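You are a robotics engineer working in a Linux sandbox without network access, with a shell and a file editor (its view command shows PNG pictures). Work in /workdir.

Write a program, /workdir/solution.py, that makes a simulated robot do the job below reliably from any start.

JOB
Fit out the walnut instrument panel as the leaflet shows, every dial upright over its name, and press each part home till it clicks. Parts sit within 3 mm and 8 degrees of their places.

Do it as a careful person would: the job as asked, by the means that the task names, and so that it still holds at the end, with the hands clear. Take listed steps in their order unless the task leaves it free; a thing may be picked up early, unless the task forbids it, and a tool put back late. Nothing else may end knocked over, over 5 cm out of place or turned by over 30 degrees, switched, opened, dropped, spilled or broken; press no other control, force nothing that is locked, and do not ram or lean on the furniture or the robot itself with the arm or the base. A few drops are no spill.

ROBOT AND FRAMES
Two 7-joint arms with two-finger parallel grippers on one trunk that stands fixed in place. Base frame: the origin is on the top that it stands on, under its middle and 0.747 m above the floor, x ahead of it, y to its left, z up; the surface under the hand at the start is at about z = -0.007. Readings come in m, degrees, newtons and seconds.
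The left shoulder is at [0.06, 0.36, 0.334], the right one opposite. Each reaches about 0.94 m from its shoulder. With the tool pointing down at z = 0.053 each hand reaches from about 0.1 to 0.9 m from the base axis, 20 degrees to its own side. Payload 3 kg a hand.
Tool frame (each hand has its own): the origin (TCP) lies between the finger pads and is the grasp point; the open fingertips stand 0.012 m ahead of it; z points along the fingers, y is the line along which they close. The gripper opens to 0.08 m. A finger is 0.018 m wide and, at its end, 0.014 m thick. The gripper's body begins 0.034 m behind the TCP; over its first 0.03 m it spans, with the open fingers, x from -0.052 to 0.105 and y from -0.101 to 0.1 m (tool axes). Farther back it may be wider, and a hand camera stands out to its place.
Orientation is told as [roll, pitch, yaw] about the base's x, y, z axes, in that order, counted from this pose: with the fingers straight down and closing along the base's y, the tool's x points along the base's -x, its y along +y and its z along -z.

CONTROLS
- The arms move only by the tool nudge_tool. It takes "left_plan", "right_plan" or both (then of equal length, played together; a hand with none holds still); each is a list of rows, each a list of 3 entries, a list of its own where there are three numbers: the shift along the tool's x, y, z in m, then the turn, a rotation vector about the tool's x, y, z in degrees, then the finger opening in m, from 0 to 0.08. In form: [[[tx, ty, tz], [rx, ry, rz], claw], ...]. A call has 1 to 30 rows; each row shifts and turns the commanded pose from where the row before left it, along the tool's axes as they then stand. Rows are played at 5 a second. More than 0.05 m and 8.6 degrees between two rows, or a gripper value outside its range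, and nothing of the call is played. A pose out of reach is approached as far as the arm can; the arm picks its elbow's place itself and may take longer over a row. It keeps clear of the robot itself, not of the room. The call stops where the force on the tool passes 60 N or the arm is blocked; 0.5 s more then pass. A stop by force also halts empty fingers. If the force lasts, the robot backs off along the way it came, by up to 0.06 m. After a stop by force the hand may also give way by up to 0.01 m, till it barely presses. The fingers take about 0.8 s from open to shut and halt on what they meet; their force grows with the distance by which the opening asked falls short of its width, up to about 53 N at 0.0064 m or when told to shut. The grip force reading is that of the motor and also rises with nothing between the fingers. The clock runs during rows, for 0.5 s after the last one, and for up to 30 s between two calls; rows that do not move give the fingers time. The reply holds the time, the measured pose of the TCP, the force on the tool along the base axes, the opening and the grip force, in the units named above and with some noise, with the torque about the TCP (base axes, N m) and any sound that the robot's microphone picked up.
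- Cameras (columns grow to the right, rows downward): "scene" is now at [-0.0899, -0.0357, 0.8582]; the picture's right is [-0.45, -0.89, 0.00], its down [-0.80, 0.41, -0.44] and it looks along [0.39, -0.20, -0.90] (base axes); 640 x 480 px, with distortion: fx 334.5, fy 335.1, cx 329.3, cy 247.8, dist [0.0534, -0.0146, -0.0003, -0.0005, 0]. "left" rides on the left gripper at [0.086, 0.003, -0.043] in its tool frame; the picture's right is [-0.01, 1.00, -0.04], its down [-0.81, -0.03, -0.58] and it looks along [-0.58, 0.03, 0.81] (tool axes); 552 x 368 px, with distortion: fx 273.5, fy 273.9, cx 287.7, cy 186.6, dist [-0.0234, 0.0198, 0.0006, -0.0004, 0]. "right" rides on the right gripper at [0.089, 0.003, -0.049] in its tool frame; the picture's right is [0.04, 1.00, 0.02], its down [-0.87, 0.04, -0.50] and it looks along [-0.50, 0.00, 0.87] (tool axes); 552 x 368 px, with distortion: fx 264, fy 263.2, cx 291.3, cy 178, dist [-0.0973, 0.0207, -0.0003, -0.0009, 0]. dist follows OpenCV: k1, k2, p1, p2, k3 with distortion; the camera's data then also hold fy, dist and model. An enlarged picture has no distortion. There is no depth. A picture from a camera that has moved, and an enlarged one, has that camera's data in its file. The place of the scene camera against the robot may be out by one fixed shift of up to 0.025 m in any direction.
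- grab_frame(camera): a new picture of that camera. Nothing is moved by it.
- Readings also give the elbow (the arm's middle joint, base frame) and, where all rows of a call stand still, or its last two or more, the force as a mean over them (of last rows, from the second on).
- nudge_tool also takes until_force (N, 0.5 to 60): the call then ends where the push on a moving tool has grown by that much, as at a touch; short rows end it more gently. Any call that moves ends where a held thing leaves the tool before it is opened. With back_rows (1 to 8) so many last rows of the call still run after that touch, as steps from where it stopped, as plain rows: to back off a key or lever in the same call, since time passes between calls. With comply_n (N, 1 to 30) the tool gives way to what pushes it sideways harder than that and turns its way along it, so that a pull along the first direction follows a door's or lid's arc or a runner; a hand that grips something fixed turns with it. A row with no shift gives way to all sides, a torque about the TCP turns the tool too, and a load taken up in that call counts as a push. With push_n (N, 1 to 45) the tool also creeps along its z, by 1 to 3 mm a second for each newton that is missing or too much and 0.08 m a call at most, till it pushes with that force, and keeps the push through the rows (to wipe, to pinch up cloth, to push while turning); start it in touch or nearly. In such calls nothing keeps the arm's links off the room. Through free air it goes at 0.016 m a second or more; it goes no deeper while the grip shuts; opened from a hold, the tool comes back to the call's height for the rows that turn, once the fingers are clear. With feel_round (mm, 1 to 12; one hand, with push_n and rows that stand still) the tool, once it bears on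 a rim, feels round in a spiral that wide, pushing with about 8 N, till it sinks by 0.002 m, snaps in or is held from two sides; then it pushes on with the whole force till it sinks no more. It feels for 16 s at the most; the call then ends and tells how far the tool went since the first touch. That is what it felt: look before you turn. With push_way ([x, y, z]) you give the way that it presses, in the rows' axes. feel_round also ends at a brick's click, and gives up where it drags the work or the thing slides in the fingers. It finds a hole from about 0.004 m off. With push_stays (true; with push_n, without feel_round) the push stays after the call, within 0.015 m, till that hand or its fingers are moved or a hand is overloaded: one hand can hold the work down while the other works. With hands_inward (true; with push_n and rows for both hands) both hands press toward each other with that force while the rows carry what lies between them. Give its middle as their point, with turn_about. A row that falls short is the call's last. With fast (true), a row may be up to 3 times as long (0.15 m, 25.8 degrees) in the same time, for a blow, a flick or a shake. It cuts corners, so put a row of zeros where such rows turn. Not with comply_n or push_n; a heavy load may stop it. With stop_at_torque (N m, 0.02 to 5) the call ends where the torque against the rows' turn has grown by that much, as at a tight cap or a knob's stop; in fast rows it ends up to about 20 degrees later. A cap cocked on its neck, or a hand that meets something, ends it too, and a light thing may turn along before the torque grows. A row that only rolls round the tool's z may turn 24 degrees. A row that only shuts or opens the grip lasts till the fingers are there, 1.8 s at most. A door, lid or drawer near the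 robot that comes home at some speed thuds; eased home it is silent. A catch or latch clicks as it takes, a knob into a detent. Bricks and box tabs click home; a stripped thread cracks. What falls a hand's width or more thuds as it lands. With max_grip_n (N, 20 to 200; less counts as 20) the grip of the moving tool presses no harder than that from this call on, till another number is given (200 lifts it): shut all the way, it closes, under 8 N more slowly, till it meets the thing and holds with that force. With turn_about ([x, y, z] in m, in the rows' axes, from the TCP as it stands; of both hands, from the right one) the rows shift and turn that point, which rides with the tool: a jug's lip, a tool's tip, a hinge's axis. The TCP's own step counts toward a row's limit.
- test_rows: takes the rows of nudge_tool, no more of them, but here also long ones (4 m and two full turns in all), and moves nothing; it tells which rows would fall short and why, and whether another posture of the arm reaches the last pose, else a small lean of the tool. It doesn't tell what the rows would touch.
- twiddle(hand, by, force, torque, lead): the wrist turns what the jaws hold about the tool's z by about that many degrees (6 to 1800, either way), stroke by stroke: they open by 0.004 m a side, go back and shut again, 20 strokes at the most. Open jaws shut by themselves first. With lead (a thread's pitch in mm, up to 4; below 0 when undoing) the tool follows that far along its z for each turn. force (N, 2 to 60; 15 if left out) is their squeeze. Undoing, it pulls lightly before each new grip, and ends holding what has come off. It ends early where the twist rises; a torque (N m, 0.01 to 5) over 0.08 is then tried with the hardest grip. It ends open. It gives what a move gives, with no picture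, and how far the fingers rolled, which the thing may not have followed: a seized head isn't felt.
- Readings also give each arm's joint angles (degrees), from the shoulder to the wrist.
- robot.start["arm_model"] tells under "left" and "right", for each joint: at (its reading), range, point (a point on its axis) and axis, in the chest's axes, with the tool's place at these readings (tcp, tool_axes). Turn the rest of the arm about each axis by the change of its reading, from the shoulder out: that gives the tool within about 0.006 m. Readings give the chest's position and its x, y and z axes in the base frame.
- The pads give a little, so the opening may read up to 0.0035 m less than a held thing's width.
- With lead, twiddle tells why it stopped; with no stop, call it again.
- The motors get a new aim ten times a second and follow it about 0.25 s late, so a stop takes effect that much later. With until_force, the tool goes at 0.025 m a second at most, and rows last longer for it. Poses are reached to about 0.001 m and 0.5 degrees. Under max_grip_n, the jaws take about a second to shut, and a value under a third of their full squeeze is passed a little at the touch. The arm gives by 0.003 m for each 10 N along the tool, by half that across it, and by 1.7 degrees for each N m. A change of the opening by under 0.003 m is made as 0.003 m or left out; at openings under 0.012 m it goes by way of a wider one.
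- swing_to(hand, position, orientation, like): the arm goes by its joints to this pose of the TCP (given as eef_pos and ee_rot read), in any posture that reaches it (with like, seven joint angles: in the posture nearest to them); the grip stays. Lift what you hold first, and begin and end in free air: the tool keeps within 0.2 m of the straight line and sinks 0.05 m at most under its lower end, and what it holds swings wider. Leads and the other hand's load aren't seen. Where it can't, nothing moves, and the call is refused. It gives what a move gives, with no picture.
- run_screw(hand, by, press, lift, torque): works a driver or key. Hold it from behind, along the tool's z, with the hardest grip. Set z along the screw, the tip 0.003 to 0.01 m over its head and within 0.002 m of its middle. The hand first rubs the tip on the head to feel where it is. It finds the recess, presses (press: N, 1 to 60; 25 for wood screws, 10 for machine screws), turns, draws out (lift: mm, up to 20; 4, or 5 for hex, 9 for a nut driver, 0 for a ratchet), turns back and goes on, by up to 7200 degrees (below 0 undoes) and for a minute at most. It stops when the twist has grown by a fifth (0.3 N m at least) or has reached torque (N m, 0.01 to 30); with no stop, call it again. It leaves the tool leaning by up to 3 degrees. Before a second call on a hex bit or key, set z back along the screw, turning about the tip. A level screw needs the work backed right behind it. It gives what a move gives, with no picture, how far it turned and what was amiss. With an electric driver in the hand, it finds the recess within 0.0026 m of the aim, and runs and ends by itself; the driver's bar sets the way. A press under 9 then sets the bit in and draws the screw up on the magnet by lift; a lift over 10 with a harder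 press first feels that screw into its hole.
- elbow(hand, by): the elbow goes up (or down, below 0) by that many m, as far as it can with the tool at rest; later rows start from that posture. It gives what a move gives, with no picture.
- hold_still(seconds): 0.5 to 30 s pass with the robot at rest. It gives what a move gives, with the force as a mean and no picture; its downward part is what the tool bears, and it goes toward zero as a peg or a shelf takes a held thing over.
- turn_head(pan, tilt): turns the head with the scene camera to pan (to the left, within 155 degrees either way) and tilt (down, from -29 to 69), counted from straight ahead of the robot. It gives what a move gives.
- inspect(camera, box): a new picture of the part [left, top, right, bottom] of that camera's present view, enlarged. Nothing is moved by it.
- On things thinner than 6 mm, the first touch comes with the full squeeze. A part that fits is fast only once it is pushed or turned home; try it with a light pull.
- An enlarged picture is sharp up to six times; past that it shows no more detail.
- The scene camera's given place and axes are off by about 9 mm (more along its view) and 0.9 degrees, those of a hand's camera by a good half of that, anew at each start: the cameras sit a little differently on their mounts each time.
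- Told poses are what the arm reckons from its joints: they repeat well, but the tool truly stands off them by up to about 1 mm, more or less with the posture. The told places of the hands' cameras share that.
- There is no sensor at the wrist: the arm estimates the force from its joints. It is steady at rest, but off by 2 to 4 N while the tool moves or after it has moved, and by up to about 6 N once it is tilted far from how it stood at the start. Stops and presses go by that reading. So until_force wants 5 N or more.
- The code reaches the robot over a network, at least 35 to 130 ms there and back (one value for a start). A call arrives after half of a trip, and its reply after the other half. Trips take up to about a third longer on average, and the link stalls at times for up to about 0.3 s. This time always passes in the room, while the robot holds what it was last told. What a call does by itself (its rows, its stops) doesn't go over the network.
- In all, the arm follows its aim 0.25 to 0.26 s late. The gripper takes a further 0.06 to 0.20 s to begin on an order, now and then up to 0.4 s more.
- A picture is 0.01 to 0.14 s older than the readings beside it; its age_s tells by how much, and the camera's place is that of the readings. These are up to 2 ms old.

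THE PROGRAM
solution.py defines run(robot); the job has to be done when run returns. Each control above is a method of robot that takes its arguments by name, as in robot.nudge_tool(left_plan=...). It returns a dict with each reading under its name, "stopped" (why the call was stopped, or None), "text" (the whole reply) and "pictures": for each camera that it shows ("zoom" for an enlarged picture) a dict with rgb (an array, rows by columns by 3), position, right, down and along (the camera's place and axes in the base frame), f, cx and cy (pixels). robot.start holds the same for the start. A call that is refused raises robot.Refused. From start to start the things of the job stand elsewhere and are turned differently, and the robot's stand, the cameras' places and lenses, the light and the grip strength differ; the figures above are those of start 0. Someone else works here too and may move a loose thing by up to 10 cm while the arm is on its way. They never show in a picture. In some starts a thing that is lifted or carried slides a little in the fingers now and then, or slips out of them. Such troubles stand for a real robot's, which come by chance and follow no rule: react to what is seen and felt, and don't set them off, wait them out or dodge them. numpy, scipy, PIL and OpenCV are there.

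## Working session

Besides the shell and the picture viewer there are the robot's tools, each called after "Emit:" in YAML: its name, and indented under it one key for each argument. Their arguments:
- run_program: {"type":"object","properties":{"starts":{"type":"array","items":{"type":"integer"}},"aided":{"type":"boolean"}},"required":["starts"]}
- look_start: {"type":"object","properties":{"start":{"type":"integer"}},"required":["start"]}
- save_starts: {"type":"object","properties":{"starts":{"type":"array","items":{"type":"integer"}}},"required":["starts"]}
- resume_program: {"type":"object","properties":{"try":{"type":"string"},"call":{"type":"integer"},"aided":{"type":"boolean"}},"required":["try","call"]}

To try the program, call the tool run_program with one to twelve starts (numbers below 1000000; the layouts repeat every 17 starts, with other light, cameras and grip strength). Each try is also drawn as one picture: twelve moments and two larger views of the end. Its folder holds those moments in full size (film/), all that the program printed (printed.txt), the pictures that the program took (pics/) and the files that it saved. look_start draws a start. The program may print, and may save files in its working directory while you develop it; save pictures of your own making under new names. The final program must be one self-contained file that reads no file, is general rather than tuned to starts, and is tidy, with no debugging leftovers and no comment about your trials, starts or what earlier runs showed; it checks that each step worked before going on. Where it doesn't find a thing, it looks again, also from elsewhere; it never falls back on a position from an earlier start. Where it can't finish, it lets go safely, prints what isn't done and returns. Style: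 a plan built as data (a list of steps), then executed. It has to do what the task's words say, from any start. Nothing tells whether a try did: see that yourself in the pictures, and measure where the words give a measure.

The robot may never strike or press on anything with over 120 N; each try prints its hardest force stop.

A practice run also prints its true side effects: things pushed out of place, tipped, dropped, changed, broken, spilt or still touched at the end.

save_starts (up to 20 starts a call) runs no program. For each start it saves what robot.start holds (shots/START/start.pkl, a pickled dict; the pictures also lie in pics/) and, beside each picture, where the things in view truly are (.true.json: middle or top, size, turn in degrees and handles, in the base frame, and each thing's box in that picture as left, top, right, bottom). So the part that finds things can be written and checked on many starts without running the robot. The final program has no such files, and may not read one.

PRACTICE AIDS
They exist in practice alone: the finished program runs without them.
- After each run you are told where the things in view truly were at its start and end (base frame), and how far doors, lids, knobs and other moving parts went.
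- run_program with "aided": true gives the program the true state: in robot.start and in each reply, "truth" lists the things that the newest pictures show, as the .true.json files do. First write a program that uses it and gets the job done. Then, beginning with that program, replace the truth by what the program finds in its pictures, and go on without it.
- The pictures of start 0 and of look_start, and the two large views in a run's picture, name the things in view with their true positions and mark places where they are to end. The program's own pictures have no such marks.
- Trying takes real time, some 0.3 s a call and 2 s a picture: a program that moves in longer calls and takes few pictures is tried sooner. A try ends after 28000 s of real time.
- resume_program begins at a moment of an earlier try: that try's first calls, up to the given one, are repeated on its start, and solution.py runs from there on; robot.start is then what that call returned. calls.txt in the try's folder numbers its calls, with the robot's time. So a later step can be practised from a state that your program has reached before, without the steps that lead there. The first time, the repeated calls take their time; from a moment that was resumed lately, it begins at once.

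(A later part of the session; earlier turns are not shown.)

```bash
cd /workdir && cat dev/src/15_limb.py dev/src/20_arms.py dev/src/60_place.py
```

```text
# ---------------------------------------------------------------- kinematics

class Limb:
    """One arm's geometry: the posture with the elbow up in which it reaches a pose of the tool."""

    def __init__(self, model, chest):
        points = np.array(model["point"]) + chest
        self.joint_axes = unit(np.array(model["axis"]))
        self.at, self.limits = np.array(model["at"]), np.array(model["range"])
        self.shoulder = points[0]
        self.upper, self.fore = np.linalg.norm(points[3] - points[0]), np.linalg.norm(points[4] - points[3])
        self.upper_skew = np.arccos(abs(self.joint_axes[2] @ unit(points[3] - points[0])))
        self.fore_skew = np.arccos(abs(self.joint_axes[4] @ unit(points[4] - points[3])))
        tool = np.array(model["tool_axes"])
        wrist = (points[4] - chest - model["tcp"]) @ tool
        self.length, self.offset = -wrist[2], np.hypot(*wrist[:2])
        self.tool_x = tool[:, 0]
        lines = self.lines(points[3], points[4], unit(tool[:, :2] @ wrist[:2]), tool[:, 2])
        self.signs = np.sign(np.sum(lines * self.joint_axes[1:], -1))[:, None]

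    def lines(self, elbow, wrist, outward, along):
        """The directions of joints two to seven in a posture."""
        upper, fore = unit(elbow - self.shoulder), unit(elbow - wrist)
        hinge = unit(np.cross(upper, wrist - elbow))
        upper = upper * np.cos(self.upper_skew) - np.cross(hinge, upper) * np.sin(self.upper_skew)
        fore = fore * np.cos(self.fore_skew) + np.cross(hinge, fore) * np.sin(self.fore_skew)
        second = unit(np.cross(UP, upper) + 1e-3 * hinge)
        return np.array([second * np.sign(second @ hinge), upper, hinge, fore, np.cross(along, outward), along])

    def joints_for(self, lines, tool_x):
        wanted = np.vstack([lines * self.signs, tool_x])
        known = np.vstack([self.joint_axes, self.tool_x])
        turns = []
        for index in range(7):
            axis, now, then = known[index], known[index + 1], wanted[index]
            turns.append(np.arctan2(np.cross(now, then) @ axis, now @ then))
            known = known @ turn_about(axis * turns[-1]).T
        middle = self.limits.mean(1)
        return middle + wrap(self.at + np.degrees(turns) - middle)

    def flange(self, pose):
        return pose[0] - self.length * pose[1][:, 2]

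    def drawn_in(self, pose, radius):
        """The pose shifted till the flange is no farther than this from the shoulder."""
        out = (self.flange(pose) - self.shoulder) * [1, 1, 0]
        return pose[0] + unit(out) * min(np.linalg.norm(out), radius) - out, pose[1]

    def posture(self, pose):
        """The elbow, the wrist and the joint angles, or None where the pose is out of easy reach."""
        axes = pose[1]
        swivel = np.radians(np.arange(0, 360, 2.0))[:, None]
        outward = np.cos(swivel) * axes[:, 0] + np.sin(swivel) * axes[:, 1]
        wrist = self.flange(pose) + self.offset * outward
        span = np.linalg.norm(self.shoulder - wrist, axis=1, keepdims=True)
        back = (self.shoulder - wrist) / span
        corner = np.arccos(np.clip((span ** 2 + self.fore ** 2 - self.upper ** 2) / (2 * span * self.fore), -1, 1))
        flat, steep = np.sum(back * outward, 1, keepdims=True), -back @ axes[:, 2:]
        cosine = np.cos(corner + self.fore_skew) / np.hypot(flat, steep)
        rise = np.arctan2(steep, flat) + np.arccos(np.clip(cosine, -1, 1))
        fore = np.cos(rise) * outward - np.sin(rise) * axes[:, 2]
        aside = unit(fore - back * np.sum(fore * back, 1, keepdims=True))
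        elbow = wrist + self.fore * (np.cos(corner) * back + np.sin(corner) * aside)
        upright = np.sum(aside * unit(UP - back * back[:, 2:]), 1)
        usable = (np.abs(cosine) < 1) & (span > 0.226) & (span < self.upper + self.fore - 0.012) & (flat > 0)
        merit = np.where(usable[:, 0], upright, -1)
        best = merit.argmax()
        if merit[best] < 0.85:
            return None
        lines = self.lines(elbow[best], wrist[best], outward[best], axes[:, 2])
        return elbow[best], wrist[best], self.joints_for(lines, axes[:, 0])

    def slack(self, joints):
        """How far each joint is from its nearer stop, in degrees."""
        return np.minimum(joints - self.limits[:, 0], self.limits[:, 1] - joints)


# ---------------------------------------------------------------- arms

OPEN = 0.08
TOUCH = 8.0
SIGHT = np.array([-0.375, 0.0, 0.927])      # tool axes: the middle of what a hand camera sees past the fingers


class Arms:
    """Moves the hands along straight lines and takes their pictures."""

    def __init__(self, robot):
        self.robot = robot
        self.reading = robot.start
        self.aim = {hand: self.pose(hand) for hand in HANDS}
        self.opening = dict.fromkeys(HANDS, OPEN)
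        self.clicks = 0
        self.mount = {hand: np.zeros(6) for hand in HANDS}
        chest = np.array(robot.start["chest position"])
        self.limb = {hand: Limb(robot.start["arm_model"][hand], chest) for hand in HANDS}
        self.eye = {}
        for hand in HANDS:
            position, axes = self.pose(hand)
            self.eye[hand] = (robot.start["pictures"][hand]["position"] - position) @ axes

    def pose(self, hand):
        roll, pitch, yaw = self.reading[f"{hand}_ee_rot"]
        return np.array(self.reading[f"{hand}_eef_pos"]), tool_axes(yaw, pitch, roll)

    def joints(self, hand):
        return np.array(self.reading[f"{hand}_joint angles"])

    def width(self, hand):
        return self.reading[f"{hand}_grip_width"]

    def squeezes(self, hand):
        return self.reading[f"{hand}_grip_force"] > 6

    def force(self, hand):
        return np.array(self.reading[f"{hand}_contact_force"])

    def heard(self, word):
        return word in self.reading["text"]

    def row(self, hand, start, end):
        shift, turn = composed(inverted(start), end)
        return [shift.tolist(), Rotation.from_matrix(turn).as_rotvec(degrees=True).tolist(), self.opening[hand]]

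    def rows(self, hand, legs, step):
        """Rows that lead along the legs (a pose or a list of poses each), easing in and out of each."""
        rows = []
        now = self.aim[hand]
        for leg in legs:
            points, frames = map(np.array, zip(now, *(leg if isinstance(leg, list) else [leg])))
            turns = Rotation.from_matrix(frames)
            lengths = np.maximum(np.linalg.norm(np.diff(points, axis=0), axis=1) / step,
                                 np.degrees((turns[:-1].inv() * turns[1:]).magnitude()) / 8.0)
            marks = np.r_[0, np.cumsum(lengths + 1e-6)]
            shares = np.ones(1) if marks[-1] < 0.6 else np.r_[0.5, np.ones(int(marks[-1])), 0.5]
            for mark in np.minimum(np.cumsum(shares) / shares.sum(), 1) * marks[-1]:
                pose = np.array([np.interp(mark, marks, column) for column in points.T]), Slerp(marks, turns)(mark).as_matrix()
                rows.append(self.row(hand, now, pose))
                now = pose
        return rows

    def rest(self, hand, count):
        return [[[0.0] * 3, [0.0] * 3, self.opening[hand]]] * count

    def play(self, hand, rows, goal=None, **options):
        """Plays rows and keeps track of the commanded pose; tells whether they ran through."""
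        for first in range(0, len(rows), 30):
            self.reading = self.robot.nudge_tool(**{f"{hand}_plan": rows[first:first + 30]}, **options)
            self.clicks += self.heard("snap")
            if self.reading["stopped"] or self.heard("out of reach"):
                self.aim[hand] = self.pose(hand)
                return False
        position, axes = self.aim[hand] = self.pose(hand)
        if goal is not None and np.linalg.norm(position - goal[0]) < 3 * MM:
            turn = Rotation.from_matrix(axes.T @ goal[1]).as_rotvec()
            self.aim[hand] = (position + goal[0]) / 2, axes @ turn_about(turn / 2)
        return True

    def move(self, hand, *legs, step=0.045, settle=0, **options):
        goal = legs[-1][-1] if isinstance(legs[-1], list) else legs[-1]
        return self.play(hand, self.rows(hand, legs, step) + self.rest(hand, settle), goal, **options)

    def feel(self, hand, *legs, step=0.003, force=TOUCH):
        """Moves slowly and stops at a touch; tells how far above its goal the tool stayed."""
        self.move(hand, *legs, step=step, until_force=force)
        return self.pose(hand)[0][2] - legs[-1][0][2]

    def feel_round(self, hand, width, push):
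        """Bears down lightly and circles till what the hand holds sinks in."""
        self.play(hand, self.rest(hand, 2), push_n=push, feel_round=width, push_way=(-UP @ self.aim[hand][1]).tolist())

    def grip(self, hand, opening):
        self.opening[hand] = opening
        self.play(hand, self.rest(hand, 1), self.aim[hand])

    def reaches(self, hand, poses):
        rows = [self.row(hand, *pair) for pair in zip([self.aim[hand], *poses], poses)]
        try:
            return "every row is in reach" in self.robot.test_rows(**{f"{hand}_plan": rows})["text"]
        except self.robot.Refused:
            return False

    def raise_elbow(self, hand, tolerance):
        """Brings the elbow back up where it has sagged to one side."""
        posture = self.limb[hand].posture(self.aim[hand])
        if posture is not None and np.linalg.norm(posture[0] - self.reading[f"{hand}_elbow"]) > tolerance:
            self.reading = self.robot.elbow(hand=hand, by=0.3)
            self.aim[hand] = self.pose(hand)

    def work_free(self, hand):
        """Leads an arm that cannot go on up and out, by the steepest way that is open."""
        self.reading = self.robot.elbow(hand=hand, by=0.3)
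        position, axes = self.aim[hand] = self.pose(hand)
        for aside in (np.zeros(3), *arc(0.01, 0, 0, 315, 8), *arc(0.03, 0, 0, 315, 8)):
            poses = [(position + aside + height * UP, axes) for height in (0.01, 0.15)]
            if self.reaches(hand, poses):
                self.feel(hand, *poses, force=20)
                return

    def swing(self, hand, pose):
        """Goes to a pose by the joints, into the posture with the elbow up."""
        self.reading = self.robot.swing_to(hand=hand, position=pose[0].tolist(), orientation=tool_angles(pose[1])[::-1].tolist(),
                                           like=self.limb[hand].posture(pose)[2].tolist())
        self.aim[hand] = self.pose(hand)

    def sighting(self, hand, target, distance, axes):
        """The pose from which the hand's camera sees the target at this distance."""
        return target - axes @ (self.eye[hand] + distance * SIGHT), axes

    def picture(self, hand):
        return self.noted(hand, self.robot.grab_frame(camera=hand)["pictures"][hand])

    def enlarged(self, hand, points):
        """An enlarged picture that holds these points."""
        start = self.robot.start
        lens = Lens(start["pictures"][hand], self.mount[hand])
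        roll, pitch, yaw = start[f"{hand}_ee_rot"]
        position, axes = self.pose(hand)
        pixels = lens.project((points - position) @ axes @ tool_axes(yaw, pitch, roll).T + start[f"{hand}_eef_pos"])
        pixels = np.clip(pixels, 0, lens.size)
        half = np.maximum(np.ptp(pixels, axis=0), lens.size / 6) / 2
        middle = np.clip((pixels.min(0) + pixels.max(0)) / 2, half, lens.size - half)
        box = [int(round(edge)) for edge in (*(middle - half), *(middle + half))]
        return self.noted(hand, self.robot.inspect(camera=hand, box=box)["pictures"]["zoom"])

    def noted(self, hand, picture):
        return View(picture, self.mount[hand], hand, self.pose(hand), self.width(hand))


# ---------------------------------------------------------------- the workplace

SCAN = [(360, -70, 42), (260, -70, 42), (260, -10, 34), (360, -10, 34),      # u and v of the camera, the hand's pitch
        (360, 70, 18), (260, 70, 18), (260, 150, 10), (360, 150, 10)]
LAID_OUT = {"left": [FUEL, OIL, CLOCK, WATER, VOLTS, FERRULE, PULL], "right": [*JEWELS, *ROCKERS, KNOB, KNOB]}


def round_about(points, margin):
    """The corners of a box round the points."""
    return np.array(list(itertools.product(*zip(points.min(0) - margin, points.max(0) + margin))))


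class Workplace:
    """Knows what stands where, finds it out with the hands' cameras and moves the hands clear of it."""

    def __init__(self, arms):
        self.arms = arms
        self.panel = None
        self.fixtures, self.clutter = shoulder_bodies(arms.limb.values()), []
        self.loose, self.blocks, self.fitted = [], {}, {}
        self.room = Room(TALLEST + 0.03, self.fixtures)
        self.working = None         # the hand that is not parked
        self.first_views = []       # the bench before anything was moved
        self.lost = {}              # by kind: a missing part as it last stood
        self.leads = {}             # by kind: spots near which a missing part may be, the likeliest first
        self.ruled_out = {}         # by kind: spots at which it was looked for in vain

    def bodies(self, but=()):
        """The things whose shapes are known."""
        parts = (*self.loose, *self.lost.values(), *self.blocks.values(), *self.fitted.values())
        return self.fixtures + [part.body(self.panel.scale) for part in parts if part not in but]

    def supports(self):
        """What a part may come to rest on: colours and corners, from the lowest to the highest."""
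        panel = self.panel
        blocks = [(WOOD, block.body(panel.scale)) for block in self.blocks.values()]
        return [(MAT, panel.at(*corners(3000, 2 * WALL / panel.scale / MM, -PANEL_HEIGHT).T)), *blocks,
                (WALNUT, panel.at(*corners(*PANEL_SIZE, 0).T))]

    def room_without(self, *parts):
        return Room(self.panel.table, self.bodies(parts) + self.clutter)

    def solid_room(self):
        """The room with only that in it which is certainly there."""
        return Room(self.panel.table, self.bodies(self.lost.values()))

    def make_way_for(self, name):
        if self.working not in (None, name):
            self.park(self.working)

    def travel(self, name, goal, load=(), settle=2):
        """Brings a hand to a pose from above. Beside tall things, the elbow is set right before it comes down."""
        def arrives(pose):
            there = arms.move(name, *hand.route(self.room, arms.aim[name], pose), step=0.025 if load else 0.045, settle=settle)
            if arms.reading["stopped"]:
                raise Trouble(f"the {name} hand was {arms.reading['stopped']}")
            there = there or np.linalg.norm(arms.pose(name)[0] - pose[0]) < 3 * MM
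            arms.raise_elbow(name, 0.1 if there and not tight else 0.025)
            return there

        arms = self.arms
        self.make_way_for(name)
        self.working = name
        hand = Hand(arms, name, max(arms.opening[name], arms.width(name)), load)
        walled = self.room.walled(hand.sweep(goal)).any()
        before = hand.limb.drawn_in(goal, INNER_REACH) if walled else goal
        lift = self.room.lift(hand.sweep(before))
        tight = walled or lift > min(self.room.lift(moved(hand.points, goal)), 0.1)
        stops = [raised(before, lift), goal] if tight and apart(arms.aim[name][0], goal[0]) > 0.01 else [goal]
        for stop in stops:
            if not (arrives(stop) or arrives(stop)):
                raise Trouble(f"the {name} hand cannot reach that far")

    def park(self, name, settle=0):
        """Takes a hand out of the way, high over its own side of the bench."""
        arms, rest = self.arms, (np.array([0.31, 0.43 * SIDE[name], 0.7]), tool_axes(0, 18))
        for _ in range(4):
            try:
                self.travel(name, rest, settle=settle)
                self.working = None
                return
            except Trouble:
                if arms.pose(name)[0][2] > TALLEST + 0.08:
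                    arms.swing(name, rest)
                else:
                    arms.work_free(name)
        raise Trouble(f"the {name} arm is caught")

    def face(self, name, target, distance, yaw, pitch, hidden=lambda eye: 0):
        """Brings a camera to bear on the target, as near to this yaw and pitch as is easy; tells whether it could."""
        arms = self.arms
        hand, options = Hand(arms, name, OPEN), []
        for turn, tilt in itertools.product(range(-180, 180, 15), (-10, 0, 10, 20)):
            wanted = arms.sighting(name, target, distance, tool_axes(yaw + turn, pitch + tilt))
            pose = hand.limb.drawn_in(wanted, 0.66)
            shortfall = np.linalg.norm(pose[0] - wanted[0])
            cost = abs(turn) / 30 + abs(tilt) / 10 + shortfall / 0.05 + 8 * hidden(moved(arms.eye[name], pose))
            options.append((cost + 2 * hand.strain(self.room, pose), pose))
        options = [(cost, pose, hand.sweep(pose)) for cost, pose in sorted(options, key=lambda option: option[0])[:24]]
        cost, pose = min(((cost + self.room.lift(sweep) / 0.08 + 10 * self.room.walled(sweep).any(), pose)
                          for cost, pose, sweep in options), key=lambda option: option[0])
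        if np.isinf(cost):
            return False
        arms.opening[name] = OPEN
        try:
            self.travel(name, pose)
        except Trouble:
            return False
        return True

    def overlook(self):
        """Finds the panel roughly, from the places where the hands wait."""
        spots = []
        for name in sorted(HANDS, key=lambda name: SIDE[name] * self.arms.pose(name)[0][1]):
            self.park(name, settle=2)
            spots.append(spot_panel(self.arms.picture(name)))
        _, self.panel = max(spots, key=lambda spot: spot[0])

    def scan_side(self, name):
        """Plain and enlarged pictures of the bench on this hand's side of the panel."""
        panel, side = self.panel, -SIDE[name]
        for u, v, pitch in SCAN:
            if self.face(name, panel.at(side * u, v) * [1, 1, 0] + 0.54 * UP, 0, panel.yaw + 90, pitch):
                region = corners(350, 300, -40, 1.5 * v + 10) + [side * 325, 0, 0]
                yield self.arms.picture(name), self.arms.enlarged(name, panel.at(*region.T))

    def sight_panel(self, name, stations):
        """Pictures of the panel's holes from stations given as (turn from the arm's direction, pitch, distance)."""
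        panel, shoulder = self.panel, self.arms.limb[name].shoulder
        u = min((-100, 0, 100), key=lambda u: abs(apart(panel.at(u, 0), shoulder) - 0.45))
        target = panel.at(u, -15)
        for turn, pitch, distance in stations:
            if self.face(name, target, distance, bearing(target - shoulder) - SIDE[name] * turn, pitch):
                yield self.arms.enlarged(name, panel.at(*(corners(120 + 310 * distance, 400 * distance + 30, 0, -15) + [u, 0, 0]).T))
                if distance < 0.3:
                    yield self.arms.picture(name)

    def calibrate(self, views, doubts):
        for doubt in doubts:
            self.panel, counts = adjust(self.panel, self.arms.mount, views, doubt)
        return min(counts.values())

    def survey(self):
        """Measures the panel and the cameras' mounts, and finds the parts and whatever else stands about."""
        self.overlook()
        wide, near, holes = [], [], []
        for name in HANDS:
            for plain, enlarged in self.scan_side(name):
                wide.append(plain)
                near.append(enlarged)
            holes += self.sight_panel(name, [(-60, 22, 0.44), (-10, 10, 0.42), (50, 22, 0.44)])
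        self.calibrate(holes, (0.02, 0.012))
        self.calibrate(holes + near + wide, (0.006, 0.002))
        points = standing_points(wide, self.panel.table)
        self.furnish(points, wide)
        local = self.panel.local(points)
        for name in HANDS[::-1]:
            holes += self.sight_panel(name, [(70, 8, 0.17), (0, 35, 0.19), (-60, 8, 0.17)])
        if self.calibrate(holes + near + wide, (0.004, 0.0015)) < 25:
            raise Trouble("too few of the panel's holes were seen")
        for name, kinds in LAID_OUT.items():
            self.take_stock(kinds, [view for view in near if view.hand == name],
                            sorted((-130 * SIDE[name], -540 * SIDE[name])), (-250, 420))
        for kind in self.missing():
            self.search(kind)
        self.furnish(self.panel.at(*local.T), wide)
        self.first_views = holes + near + wide

    def furnish(self, points, views):
        panel = self.panel
        self.fixtures = shoulder_bodies(self.arms.limb.values()) + panel_bodies(panel) + leaflet_bodies(points, views, panel)
        self.clutter = clutter_bodies(points, self.bodies())
        self.room = self.room_without()

    def take_stock(self, kinds, views, u_range, v_range):
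        if views:
            parts = find_parts(kinds, views, self.panel, u_range, v_range, self.loose)
            self.loose += parts
            self.blocks.update(find_blocks(parts, views, self.panel))

    def missing(self):
        kinds = [kind for kinds in LAID_OUT.values() for kind in kinds]
        for part in (*self.loose, *self.fitted.values()):
            kinds.remove(part.kind)
        return kinds

    def quarters(self, spot):
        """Spots that cover the whole bench, the nearest first."""
        return sorted((self.panel.at(u, v) for u in (-340, 0, 340) for v in (-100, 230)), key=lambda other: apart(other, spot))

    def note_fitted(self, part, seat):
        self.loose.remove(part)
        self.fitted[part.kind, seat] = Part(part.kind, seat_pose(part.kind, seat, self.panel))
        self.room = self.room_without()

    def lose(self, part, spot):
        """Gives a part up as missing, last seen at this spot."""
        self.loose.remove(part)
        self.lost[part.kind], self.leads[part.kind], self.ruled_out[part.kind] = part, [spot, spot, *self.quarters(spot)], []

    def check_on(self, part):
        """Sees how a part has come to rest that was set down on edge."""
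        self.room = self.room_without()
        self.lose(part, part.middle)
        self.examine(part)

    def search(self, kind):
        """Follows the leads till no part of this kind is missing."""
        leads = self.leads.setdefault(kind, self.quarters(self.panel.origin))
        while leads and kind in self.missing():
            self.look_round(kind, leads.pop(0))

    def handiest(self, spot, reach):
        return min(HANDS, key=lambda name: abs(apart(spot, self.arms.limb[name].shoulder) - reach) - 0.03 * (name == self.working))

    def taken(self, spot):
        return any(apart(spot, part.middle) < (part.kind.radius + 2) * MM for part in (*self.loose, *self.fitted.values()))

    def look_round(self, wanted, spot):
        """Looks round a spot for a missing part, and sees whether the others there still stand in their places."""
        arms, panel, name = self.arms, self.panel, self.handiest(spot, 0.35)
        u, v, _ = panel.local(spot)
        views = [arms.enlarged(name, panel.at(*(corners(300, 300, -40) + [u + du, v + dv, 0]).T))
                 for du, dv, _ in corners(110, 110, 0)
                 if self.face(name, panel.at(u + du, v + dv) * [1, 1, 0] + 0.54 * UP, 0, panel.yaw + 90, 22)]
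        if not views:
            return
        near = [part for part in self.loose if part.upright and apart(part.middle, spot) < 0.12 and not panel.covers(part.middle)]
        seen = find_parts(self.missing() + [part.kind for part in near], views, panel, (u - 220, u + 220), (v - 220, v + 220),
                          [part for part in self.loose if part not in near])
        gone = [old for old in near if not any(new.kind is old.kind and apart(old.middle, new.middle) < 4 * MM for new in seen)]
        for part in gone:
            self.lose(part, part.middle)
        for kind in [part.kind for part in gone] + [wanted]:
            tried = self.ruled_out.setdefault(kind, [])
            guesses = itertools.chain([part for part in gone + seen if part.kind is kind], self.suspects(kind, views, spot))
            guesses = (guess for guess in guesses if not self.taken(guess.middle) and all(apart(guess.middle, old) > 0.015 for old in tried))
            for guess in itertools.islice(guesses, 3):
                if self.examine(guess):
                    break
                tried.append(guess.middle)
        self.blocks.update(find_blocks([part for part in self.loose if apart(part.middle, spot) < 0.15], views, panel))
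        self.room = self.room_without()

    def suspects(self, kind, views, spot):
        """How a missing part may be resting in these views; what looked the same at first is less likely to be it."""
        panel, room, ranked = self.panel, self.solid_room(), []
        for score, part in strays(kind, views, panel, spot, 220, self.supports()):
            if score > 0.35 and not room.buries(part.middle):
                ranked.append((score * (1 - 0.5 * sameness(part, panel.scale, views, self.first_views or views)), part))
        yield from (part for score, part in sorted(ranked, key=lambda stray: -stray[0]) if score > 0.28)

    def examine(self, guess):
        """Looks from several sides at a supposed part and notes how it truly rests; tells whether it is there."""
        def hidden(eye):
            return 1 - room.in_sight(spot + arc(0.012, 0.005, 0, 315, 8), eye).mean()

        arms, kind, spot = self.arms, guess.kind, guess.middle
        name, room = self.handiest(spot, 0.5), self.solid_room()
        views = [arms.enlarged(name, round_about(spot[None], kind.length / 2 * MM + 0.02))
                 for turn, pitch in ((-60, -8), (0, 22), (0, 48), (60, -8))
                 if self.face(name, spot, 0.22, bearing(spot - arms.limb[name].shoulder) + turn, pitch, hidden)]
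        for view in views:
            view.room = room
        part = recognised(guess, views, self.panel, self.supports()) if len(views) > 1 else None
        if part is None or self.taken(part.middle) or room.buries(part.middle):
            return False
        self.loose.append(part)
        self.lost.pop(kind, None)
        self.room = self.room_without()
        return True
```

```bash
cd /workdir && cat dev/src/70_job.py dev/src/90_run.py; cat dev/log.py dev/x12.py dev/brief.py
```

```text
# ---------------------------------------------------------------- handling the parts

FIRM = 52.0                                 # the hardest press, in newtons
GIVE = np.array([0.2, 0.2, 0.28]) * MM      # how far the arm yields to each newton
LOOSE = 1.5                                 # how far from home a part lies on its catch, in nominal millimetres


class Handling:
    """Carries out one transfer of a part."""

    def __init__(self, place, way):
        self.place, self.arms, self.panel, self.way = place, place.arms, place.panel, way
        self.name, self.part, self.kind = way.hand, way.part, way.part.kind
        self.scale = place.panel.scale * MM
        self.hold, self.grip = way.hold, way.hold.grip
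        self.clicks_before = place.arms.clicks

    @property
    def tool(self):
        return self.arms.pose(self.name)

    @property
    def held_pose(self):
        return composed(self.tool, inverted(self.grip))

    @property
    def clicked(self):
        return self.arms.clicks > self.clicks_before

    def steep_over(self, pose, point):
        """The pose raised till the camera looks steeply down on the point."""
        eye = moved(self.arms.eye[self.name], pose) - point
        slant = np.radians(max(28, 8 - lean_of(pose[1])))
        return raised(pose, max(np.hypot(*eye[:2]) / np.tan(slant) - eye[2], 0.085))

    def over_pick(self):
        """Two poses straight above the grasp: one for a steep view of the part and one for a close view."""
        def unhindered(pose):
            higher = [raised(pose, height) for height in np.arange(0, 0.15, 0.01)]
            sights = [np.linspace(top, moved(self.arms.eye[self.name], pose) - 0.02 * UP) for pose in higher]
            return higher[np.argmax([room.depths(sight)[0] <= 0 for sight in sights])]

        grasp, room = self.way.pick, self.place.room_without(self.part)
        top = np.r_[self.part.middle[:2], self.part.body(self.panel.scale)[:, 2].max()]
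        tips = (grasp[0] + lowest_edge(grasp[1]))[2]
        return map(unhindered, (self.steep_over(grasp, top), raised(grasp, max(top[2] + 0.02, self.panel.table + 0.05) - tips)))

    def look_at(self, pieces, pose):
        points = moved(np.vstack([piece.points for piece in pieces]) * self.scale, pose)
        return self.arms.enlarged(self.name, round_about(points, 0.007))

    def over_goal(self, height):
        return composed(raised(self.way.goal, height), self.grip)

    def load(self):
        return [moved(self.kind.points * self.scale, inverted(self.grip))]

    def in_reach(self):
        """Whether the robot itself finds the way open, even with the grasp a little nearer to its body."""
        self.place.make_way_for(self.name)
        hand, room = Hand(self.arms, self.name, self.hold.opening), self.place.room
        position, axes = self.way.pick
        base = min(hand.bases, key=lambda base: apart(base, position))
        grasp, poses = (position + 3 * MM * unit((base - position) * [1, 1, 0]), axes), []
        for start, goal in ((self.arms.aim[self.name], grasp), (grasp, self.over_goal(0))):
            _, arch, last = hand.route(room, start, goal)
            poses += [*(arch[index] for index in np.linspace(0, len(arch) - 1, 9).astype(int)), last]
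        return self.arms.reaches(self.name, poses)

    def take(self):
        arms, name, part = self.arms, self.name, self.part
        arms.opening[name] = self.hold.opening
        views = []
        for hover, reach in zip(self.over_pick(), ((5, 5, 0), (1.9, 1.9, 1.9))):
            self.place.travel(name, hover)
            views.append(self.look_at(part.showing, part.pose))
            if located(part, self.panel.scale, views[-1:], (5, 5, 0))[1] < 0.25:
                raise Trouble(f"the {self.kind.name} is not where it was")
            part.pose = pose = located(part, self.panel.scale, views, reach)[0]
        if arms.feel(name, self.way.pick) > 2.5 * MM:
            raise Trouble(f"the fingers met something on their way to the {self.kind.name}")
        arms.grip(name, 0.0)
        if not self.holds():
            raise Trouble(f"the fingers did not close on the {self.kind.name}")
        planned = inverted(self.hold.grip)
        x, _, z = moved(pose[0], inverted(self.tool))
        self.grip = inverted((np.array([x, planned[0][1], z]), planned[1]))

    def check_hold(self):
        """Looks at how the part sits in the fingers, and goes by that from here on."""
        kind, expected = self.kind, self.held_pose
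        view = self.look_at(kind.pieces, expected)
        frame = turn_z(bearing(self.tool[1][:, 1]) - 90)
        pose, share = measure(kind.pieces, expected, self.panel.scale, [view], (1, 1, 0.3, 0.5, 1, 0), frame)
        slid, better = measure(kind.pieces, expected, self.panel.scale, [view], (3, 1.5, 4, 0.5, 8, 0), frame)
        if better > max(share + 0.12, 0.45):
            pose = slid
        self.grip = composed(inverted(pose), self.tool)

    def insert(self, seat):
        """Lowers the part into its seat; where it catches on the rim, the hand feels round for the way in."""
        arms, name, kind = self.arms, self.name, self.kind
        on_rim = self.panel.at(*seat, kind.mouth + kind.length)[2]
        depth = on_rim - self.way.goal[0][2]
        entered = on_rim - np.clip(depth - 0.0035, 0.004, 0.006)
        self.place.travel(name, self.over_goal(depth + 0.018), self.load())
        self.check_hold()
        position, axes = self.over_goal(0)
        lowest = self.way.release[0][2]
        for width, push in ((2, 5), (3, 5), (4, 6), (6, 7)):
            arms.move(name, self.over_goal(depth + 0.006), step=0.008)
            arms.feel(name, (np.r_[position[:2], lowest], axes), step=0.002)
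            if self.held_pose[0][2] > entered:
                arms.feel_round(name, width, push)
            if not self.holds():
                raise Trouble(f"the {kind.name} has slipped out of the fingers")
            if self.held_pose[0][2] < entered:
                self.part.pose = seat_pose(kind, seat, self.panel, LOOSE)
                return
            arms.move(name, raised(self.tool, 0.006), step=0.008)
        raise Trouble(f"the {kind.name} does not go into its seat")

    def set_down(self, pose):
        clear = 0.015 + 0.03 * (self.kind.stands != self.kind.length)
        self.place.travel(self.name, composed(raised(pose, clear), self.grip), self.load(), settle=0)
        self.arms.feel(self.name, composed(raised(pose, -0.001), self.grip), step=0.002)
        self.part.pose = pose

    def put_back(self):
        """Sets the part down where it was taken, or else straight below."""
        arms, name = self.arms, self.name
        try:
            self.set_down(spun(self.part.pose, self.way.spin))
        except Trouble:
            arms.feel(name, raised(self.tool, self.panel.table - self.tool[0][2]))

    def holds(self):
        width = self.arms.width(self.name) + 1.4 * MM
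        return self.arms.squeezes(self.name) and (width > 4 * MM if self.hold.rough else abs(width - self.hold.width) < 2.5 * MM)

    def back_off(self):
        self.arms.grip(self.name, self.hold.opening)
        self.arms.move(self.name, raised(self.arms.aim[self.name], 0.04), step=0.015)

    def let_go(self):
        """Opens the fingers and lifts them clear of the part's top."""
        arms, name = self.arms, self.name
        depth = (self.load()[0] @ self.tool[1][2]).max() - lowest_edge(self.tool[1])[2]
        arms.grip(name, max(self.hold.width, arms.width(name) + MM) + TO_LET_GO)
        arms.move(name, raised(arms.aim[name], depth + 0.006), step=0.015)

    def set_upright(self):
        """Looks at a dial that lies loose in its seat, and turns it by its bezel if it is askew."""
        arms, name, kind = self.arms, self.name, self.kind
        resting = self.part.pose
        self.grip = grip_at(9 * self.scale, *tool_angles(self.hold.grip[1]))
        for _ in range(4):
            self.place.travel(name, self.steep_over(composed(resting, self.grip), resting[0]))
            pose, agreement = located(Part(kind, resting), self.panel.scale, [self.look_at(kind.head, resting)], (1, 1, 8))
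            askew = np.clip(wrap(bearing(pose[1][:, 0]) - self.panel.yaw), -16, 16)
            if agreement < 0.45 or abs(askew) < 4:
                return
            arms.opening[name] = 2 * kind.radius * self.scale + TO_TAKE
            self.place.travel(name, raised(composed(spun(resting, askew / 2), self.grip), 0.025))
            arms.feel(name, composed(spun(resting, askew / 2), self.grip))
            arms.grip(name, 0.0)
            arms.feel(name, composed(spun(resting, -askew / 2), self.grip), force=20)
            self.let_go()

    def press(self, seat, limit):
        """Presses straight down on the part with the fingertips, harder by steps; tells whether it is home."""
        arms, name, kind = self.arms, self.name, self.kind
        axes = self.way.release[1]
        home = self.panel.at(*seat, kind.seated) - lowest_edge(axes), axes
        arms.grip(name, 38 * self.scale if kind.symmetry == 360 else 0.0)
        arms.move(name, raised(home, min(self.tool[0][2] - home[0][2], 0.025)), step=0.02)
        idle = arms.force(name)
        proud = arms.feel(name, raised(home, -0.004), step=0.002) - 0.004
        if not -0.002 < proud < 0.005:
            self.part.pose = seat_pose(kind, seat, self.panel, max(proud, 0) / self.scale)
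            arms.move(name, raised(home, 0.06), step=0.015)
            raise Trouble(f"the {kind.name} does not lie in its seat")
        pushed = np.zeros(3)
        for _ in range(8 if kind.clicks else 4):
            if self.clicked or arms.heard("passed its limit"):
                break
            force = arms.force(name) - idle
            more = np.r_[force[:2], -min(limit - force[2], 15)] * GIVE
            pushed += more
            arms.move(name, (arms.aim[name][0] + more, arms.aim[name][1]), step=0.004)
        proud = self.tool[0][2] - home[0][2]
        arms.move(name, (arms.aim[name][0] - pushed + 0.014 * UP, arms.aim[name][1]), step=0.015)
        return proud < 2.5 * MM and (self.clicked or not kind.clicks)


class Fitter:
    """The steps of the job."""

    def __init__(self, robot):
        self.arms = Arms(robot)
        self.place = Workplace(self.arms)
        self.effort = np.inf        # the highest cost of a way that is worth trying for now
        self.failed = []            # hands and poses in which something went wrong
        self.attempts = Counter()   # for each part and its seat

    def survey(self):
        self.place.make_way_for(None)
        self.place = Workplace(self.arms)
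        self.place.survey()

    def choose(self, kind, seat):
        """The easiest transfer that the arm can really make. A part that has fallen goes first."""
        def weight(way):
            alike = [1 + 2 * np.allclose(axes, pose[1], atol=0.3) for hand, (position, axes) in self.failed
                     for pose in (way.pick, way.release) if hand == way.hand and apart(position, pose[0]) < 0.015]
            return way.cost + 0.5 * (way.hand != place.working) + sum(alike)

        place = self.place
        parts = [part for part in place.loose if part.kind is kind]
        fallen = [part for part in parts if not part.upright or place.panel.covers(part.middle)]
        for group, effort in ((fallen, np.inf), ([part for part in parts if part not in fallen], self.effort)):
            planners = {part: Planner(self.arms, place.room_without(part), place.panel, kind, np.isinf(effort)) for part in group}
            ways = [way for part, planner in planners.items() for way in planner.to_seat(part, seat)]
            if min(map(weight, ways), default=np.inf) > (5 if kind.stands == kind.length else 12):
                ways += [way for part, planner in planners.items() for way in planner.to_table(part, seat)]
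            for way in sorted(ways, key=weight)[:60]:
                handling = Handling(place, way)
                if way.cost < effort and handling.in_reach():
                    return handling
        raise Trouble(f"no hand can bring the {kind.name} to its seat" if parts else f"the {kind.name} cannot be found")

    def transfer(self, handling):
        """Takes a part to the goal of its way; tells whether that worked. A part in doubt is looked for afresh."""
        place, way, part, seat = self.place, handling.way, handling.part, handling.way.seat
        try:
            handling.take()
        except Trouble:
            self.failed.append((way.hand, way.pick))
            handling.back_off()
            place.lose(part, part.middle)
            return False
        place.room = place.room_without(part)
        stood, arrived = part.upright, False
        try:
            if seat:
                handling.insert(seat)
            else:
                handling.set_down(way.goal)
            arrived = True
        except Trouble:
            if handling.holds():
                self.failed.append((way.hand, way.release))
                handling.put_back()
        dropped = not handling.holds()
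        handling.let_go()
        if dropped:
            place.lose(part, handling.tool[0])
        elif (arrived and seat) or (stood and not way.hold.rough):
            place.room = place.room_without()
        else:
            place.check_on(part)
        return arrived

    def secure(self, handling):
        """Presses a part home that was let go in its seat; tells whether it lay there. If not, it is looked for afresh."""
        kind, seat = handling.kind, handling.way.seat
        try:
            if kind.symmetry == 360 and not handling.clicked:
                handling.set_upright()
            if not (handling.press(seat, FIRM) or handling.press(seat, FIRM + 6)):
                print(f"Not done: the {kind.name} was pressed firmly in its seat but has not clicked.")
        except Trouble:
            self.place.check_on(handling.part)
            return False
        self.place.note_fitted(handling.part, seat)
        return True

    def fit(self, kind, seat):
        while self.attempts[kind, seat] < 12:
            self.place.search(kind)
            handling = self.choose(kind, seat)
            self.attempts[kind, seat] += 1
            if self.transfer(handling) and handling.way.seat and self.secure(handling):
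                return
        raise Trouble(f"the {kind.name} could not be brought into its seat")

    def withdraw(self):
        self.place.make_way_for(None)


# ---------------------------------------------------------------- the plan

LEAFLET = [([FUEL, OIL, CLOCK, WATER, VOLTS], DIAL_SEATS), (JEWELS, JEWEL_SEATS), (ROCKERS, ROCKER_SEATS),
           ([FERRULE], [CHOKE_SEAT]), ([PULL], [CHOKE_SEAT]), ([KNOB, KNOB], KNOB_SEATS)]
EFFORTS = (6, 9, np.inf, np.inf)


@dataclass
class Step:
    stage: int          # the steps of one stage may be taken in any order
    title: str
    action: callable
    arguments: tuple = ()
    done: bool = False


def make_plan():
    plan = [Step(0, "find the panel and the parts", Fitter.survey)]
    for stage, (kinds, seats) in enumerate(LEAFLET, 1):
        plan += [Step(stage, f"fit the {kind.name} in seat {number} of its row", Fitter.fit, (kind, seat))
                 for number, (kind, seat) in enumerate(zip(kinds, seats), 1)]
    return plan


def execute(plan, fitter, refused):
    """Takes the stages in order. An awkward or failed step is put off till the rest of its stage is done."""
    for stage in sorted({step.stage for step in plan}):
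        steps = [step for step in plan if step.stage == stage]
        for fitter.effort, step in itertools.product(EFFORTS, steps):
            if not step.done:
                try:
                    step.action(fitter, *step.arguments)
                    step.done = True
                except (Trouble, refused) as trouble:
                    print(f"Put off: {step.title}: {trouble}.")
        if not all(step.done for step in steps):
            return


def run(robot):
    plan, fitter = make_plan(), Fitter(robot)
    execute(plan, fitter, robot.Refused)
    closing = [Step(0, "take the hands clear", Fitter.withdraw)]
    execute(closing, fitter, robot.Refused)
    for step in plan + closing:
        if not step.done:
            print(f"Not done: {step.title}.")


# ======== dev logger
import pickle, time as _time
_LOG=open('log.txt','w'); _M=open('measures.pkl','wb'); _CTX={}
def _say(*a): print(*a,file=_LOG,flush=True)
def _f(v,k=1000,n=1): return '['+' '.join('%.*f'%(n,x*k) for x in np.ravel(v))+']'
def _patch(owner,name,after=None,before=None):
    old=getattr(owner,name) if owner else globals()[name]
    def new(*a,**k):
        if before: before(*a,**k)
        r=old(*a,**k)
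        if after: after(r,*a,**k)
        return r
    if owner: setattr(owner,name,new)
    else: globals()[name]=new
def _played(r,A,h,rows,goal=None,**o):
    R=A.reading; p=A.pose(h); extra={k:v for k,v in R.items() if not k.startswith(('left_','right_','left joints','right joints','chest','head','pictures','text','time','stopped','stops','truth'))}
    _say('   %.1f %s n%d'%(R['time'],h[0],len(rows)),_f(p[0]),_f(tool_angles(p[1]),1,0),'e'+_f(p[0]-goal[0]) if goal else '','F'+_f(A.force(h),1,0),'w%.1f/%.0f'%(A.width(h)*1000,R[h+'_grip_force']),o or '',(R['stopped'] or '').replace('the force on the tool changed by as much as was asked; the commanded pose now li','TOUCH'+' '*100)[:110].strip(),extra or '')
_patch(Arms,'play',_played)
def _unreached(r,A,h,poses):
    if not r:
        t=A.robot.test_rows(**{h+'_plan':[A.row(h,*q) for q in zip([A.aim[h],*poses],poses)]})
        _say('   test_rows: no',h,[str(v)[:260] for k,v in t.items() if 'short' in k])
_patch(Arms,'reaches',_unreached)
class _Spy:
    def __init__(s,r): s._r=r
    def __getattr__(s,n):
        a=getattr(s._r,n)
        if n not in('inspect',): return a
        def f(**k):
            R=a(**k); _CTX['truth']=R.get('truth'); return R
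        return f
_old_arms=Arms.__init__
Arms.__init__=lambda A,r: _old_arms(A,_Spy(r))
def _truly(pose):
    T=_CTX.get('truth')
    if isinstance(T,dict): T=T.get('things') or sum([v.get('things',[]) if isinstance(v,dict) else v for v in T.values() if isinstance(v,(list,dict))],[])
    T=[t for t in T or [] if isinstance(t,dict) and 'foot_top_z' in t and max(t['size'])<0.07]
    if not T: return ''
    t=min(T,key=lambda t:np.linalg.norm(np.r_[t['centre'][:2],t['foot_top_z'][1]]-pose[0]))
    return 'TRUE %s d%s yaw %s/%.0f tilt %s'%(t['name'],_f(np.r_[t['centre'][:2],t['foot_top_z'][1]]-pose[0],1000,0),t.get('yaw'),bearing(pose[1][:,0]),t.get('tilt'))
def _elbow(A,h,t):
    post=A.limb[h].posture(A.aim[h])
    if post is not None and np.linalg.norm(post[0]-A.reading[h+'_elbow'])>t: _say('   elbow off %.2f'%np.linalg.norm(post[0]-A.reading[h+'_elbow']),A.joints(h))
_patch(Arms,'raise_elbow',lambda r,A,h,t:_elbow(A,h,t),_elbow)
def _measured(r,pieces,guess,scale,view,reach,frame=np.eye(3)):
    if 'kind' not in _CTX: return
    _say('   measure',_CTX['stage'],_f((r[0][0]-guess[0])@frame),_f(Rotation.from_matrix(r[0][1]@guess[1].T).as_rotvec(degrees=True)@frame,1),'share %.2f'%r[1],_truly(r[0]))
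    pickle.dump(dict(_CTX,guess=guess,scale=scale,views=[v.__dict__ for v in view],reach=reach,frame=frame,result=r),_M); _M.flush()
_patch(None,'measure',_measured)
_patch(None,'dial_turned',lambda r,kind,pose,*a: 'kind' in _CTX and _say('   dial turn %.1f agreement %.2f'%(bearing((pose[1].T@r[0][1])[:,0]),r[1])))
for _n,_v in list(vars(Handling).items()):
    if callable(_v) and _n not in ('__init__','at_pick','over_pick','over_goal','load','in_reach','holds','look_at','steep_over'):
        def _b(H,*a,_n=_n,**k): _CTX.update(stage=_n,kind=H.kind.name,panel=H.panel.__dict__,goal=H.way.goal); _say('  '+_n)
        _patch(Handling,_n,before=_b)
def _chosen(r,F,kind,seat,*a):
    w=r.way; _CTX['seat']=seat; _say('==',kind.name,seat,w.hand,'direct' if w.seat else 'RELAY','cost %.1f'%w.cost,'grip',_f(tool_angles(w.hold.grip[1]),1,0),'spin',w.spin,'from',_f(w.part.pose[0],1000,0),'width %.1f'%(w.hold.width*1000))
    if not w.part.upright: _say('   note: tilt %.0f -> %.0f, lean %.0f -> %.0f'%(_tilt(w.part.pose),_tilt(w.goal),lean_of(w.part.pose[1]@w.hold.grip[1]),lean_of(w.goal[1]@w.hold.grip[1])),'to',_f(w.goal[0],1000,0))
_patch(Fitter,'choose',_chosen)
_patch(None,'adjust',lambda r,p,m,v,d: _say('adjust',d,r[1],_f(r[0].origin),'%.2f %.4f'%(r[0].yaw,r[0].scale),[_f(m[h]) for h in HANDS]))
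_SV={}
_patch(Workplace,'calibrate',lambda r,W,views,d: _SV.update(views=views))
def _furnished(r,W,points,views):
    pickle.dump(dict(start=dict(W.arms.robot.start),panel=W.panel.__dict__,mounts=W.arms.mount,points=points,fixtures=W.fixtures,clutter=W.clutter,loose=[(p.kind.name,p.pose) for p in W.loose],blocks=[(k.name,p.pose) for k,p in W.blocks.items()],views=[v.__dict__ for v in _SV['views']]),open('survey.pkl','wb'))
    _say('furnished',len(points),len(W.loose))
_patch(Workplace,'furnish',_furnished)
_old_init=Trouble.__init__
def _trouble(self,*a): _old_init(self,*a); _say('!! TROUBLE',*a)
Trouble.__init__=_trouble
_patch(Workplace,'look_round',lambda r,W,k,s: _say('   looked round',_f(s,1000,0),[(p.kind.name,_f(p.pose[0],1000,0)) for p in W.loose if apart(p.pose[0],s)<0.15],'missing',[k.name for k in W.missing()]),lambda W,k,s:_CTX.pop('kind',0))
def _tilt(p): return np.degrees(np.arccos(np.clip(p[1][2,2],-1,1)))
_X=open('examined.pkl','wb'); _EX=[]
_patch(None,'examined',lambda r,p,s,views: _EX.append((r,views)))
def _examine(r,W,g):
    best=sorted(_EX,key=lambda e:-e[0][1])
    _say('   note: examine',g.kind.name,_f(g.middle,1000,0),'%.0f ->'%_tilt(g.pose),'FOUND %.0f'%_tilt(W.loose[-1].pose) if r else 'no',' '.join('%.2f/%.0f'%(e[0][1],_tilt(e[0][0].pose)) for e in best[:4]),_truly((g.middle,g.pose[1])))
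    if _EX: pickle.dump(dict(kind=g.kind.name,guess=g.pose,views=[dict(v.__dict__,room=None) for v in _EX[0][1]],found=W.loose[-1].pose if r else None),_X); _X.flush()
_patch(Workplace,'examine',_examine,lambda W,g:(_CTX.pop('kind',0),_EX.clear()))
class _Cap(BaseException): pass
def _capped(A,*a,**k):
    if A.reading['time']>_CTX.get('cap',3000): _say('!! CAP'); raise RuntimeError('dev cap')
_patch(Arms,'play',before=_capped)
_patch(None,'plain_share',lambda r,*a: _EX.append(((_EX[-1][0][0],.75*r+.25*_EX[-1][0][1]),_EX.pop()[1])))

# dev: go on with later stages whatever happens
def execute(plan, fitter, refused, _old=execute):
    for stage in sorted({s.stage for s in plan}): _old([s for s in plan if s.stage==stage],fitter,refused)
import sys,re,glob,subprocess
# only the unusual lines of dev/sum.py
out=subprocess.run(['python3','dev/sum.py']+sys.argv[1:],capture_output=True,text=True); out.stdout=re.sub(r'\n   (!! no hand can bring.*|\*check_hold.*feel_round.: \d, .push_way.: [^}]*}\s*{.since[^}]*})(?=\n)','',out.stdout); print(out.stderr[-500:],end='')
for blk in re.split(r'\n(?=\S)',out.stdout):
    low=[float(x) for x in re.findall(r' [ts](\.\d\d)',blk) if float(x)<.45]
    if blk.startswith('#') or '\n' in blk.strip() or low or 'dial' in blk or ('SNAP' not in blk and 'RELAY' not in blk and not blk.startswith(('pull','cal'))):
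        print('\n'.join(re.sub(r"\{'push_n.*",'feel_round',l)[:170] for l in blk.strip().split('\n')))
```

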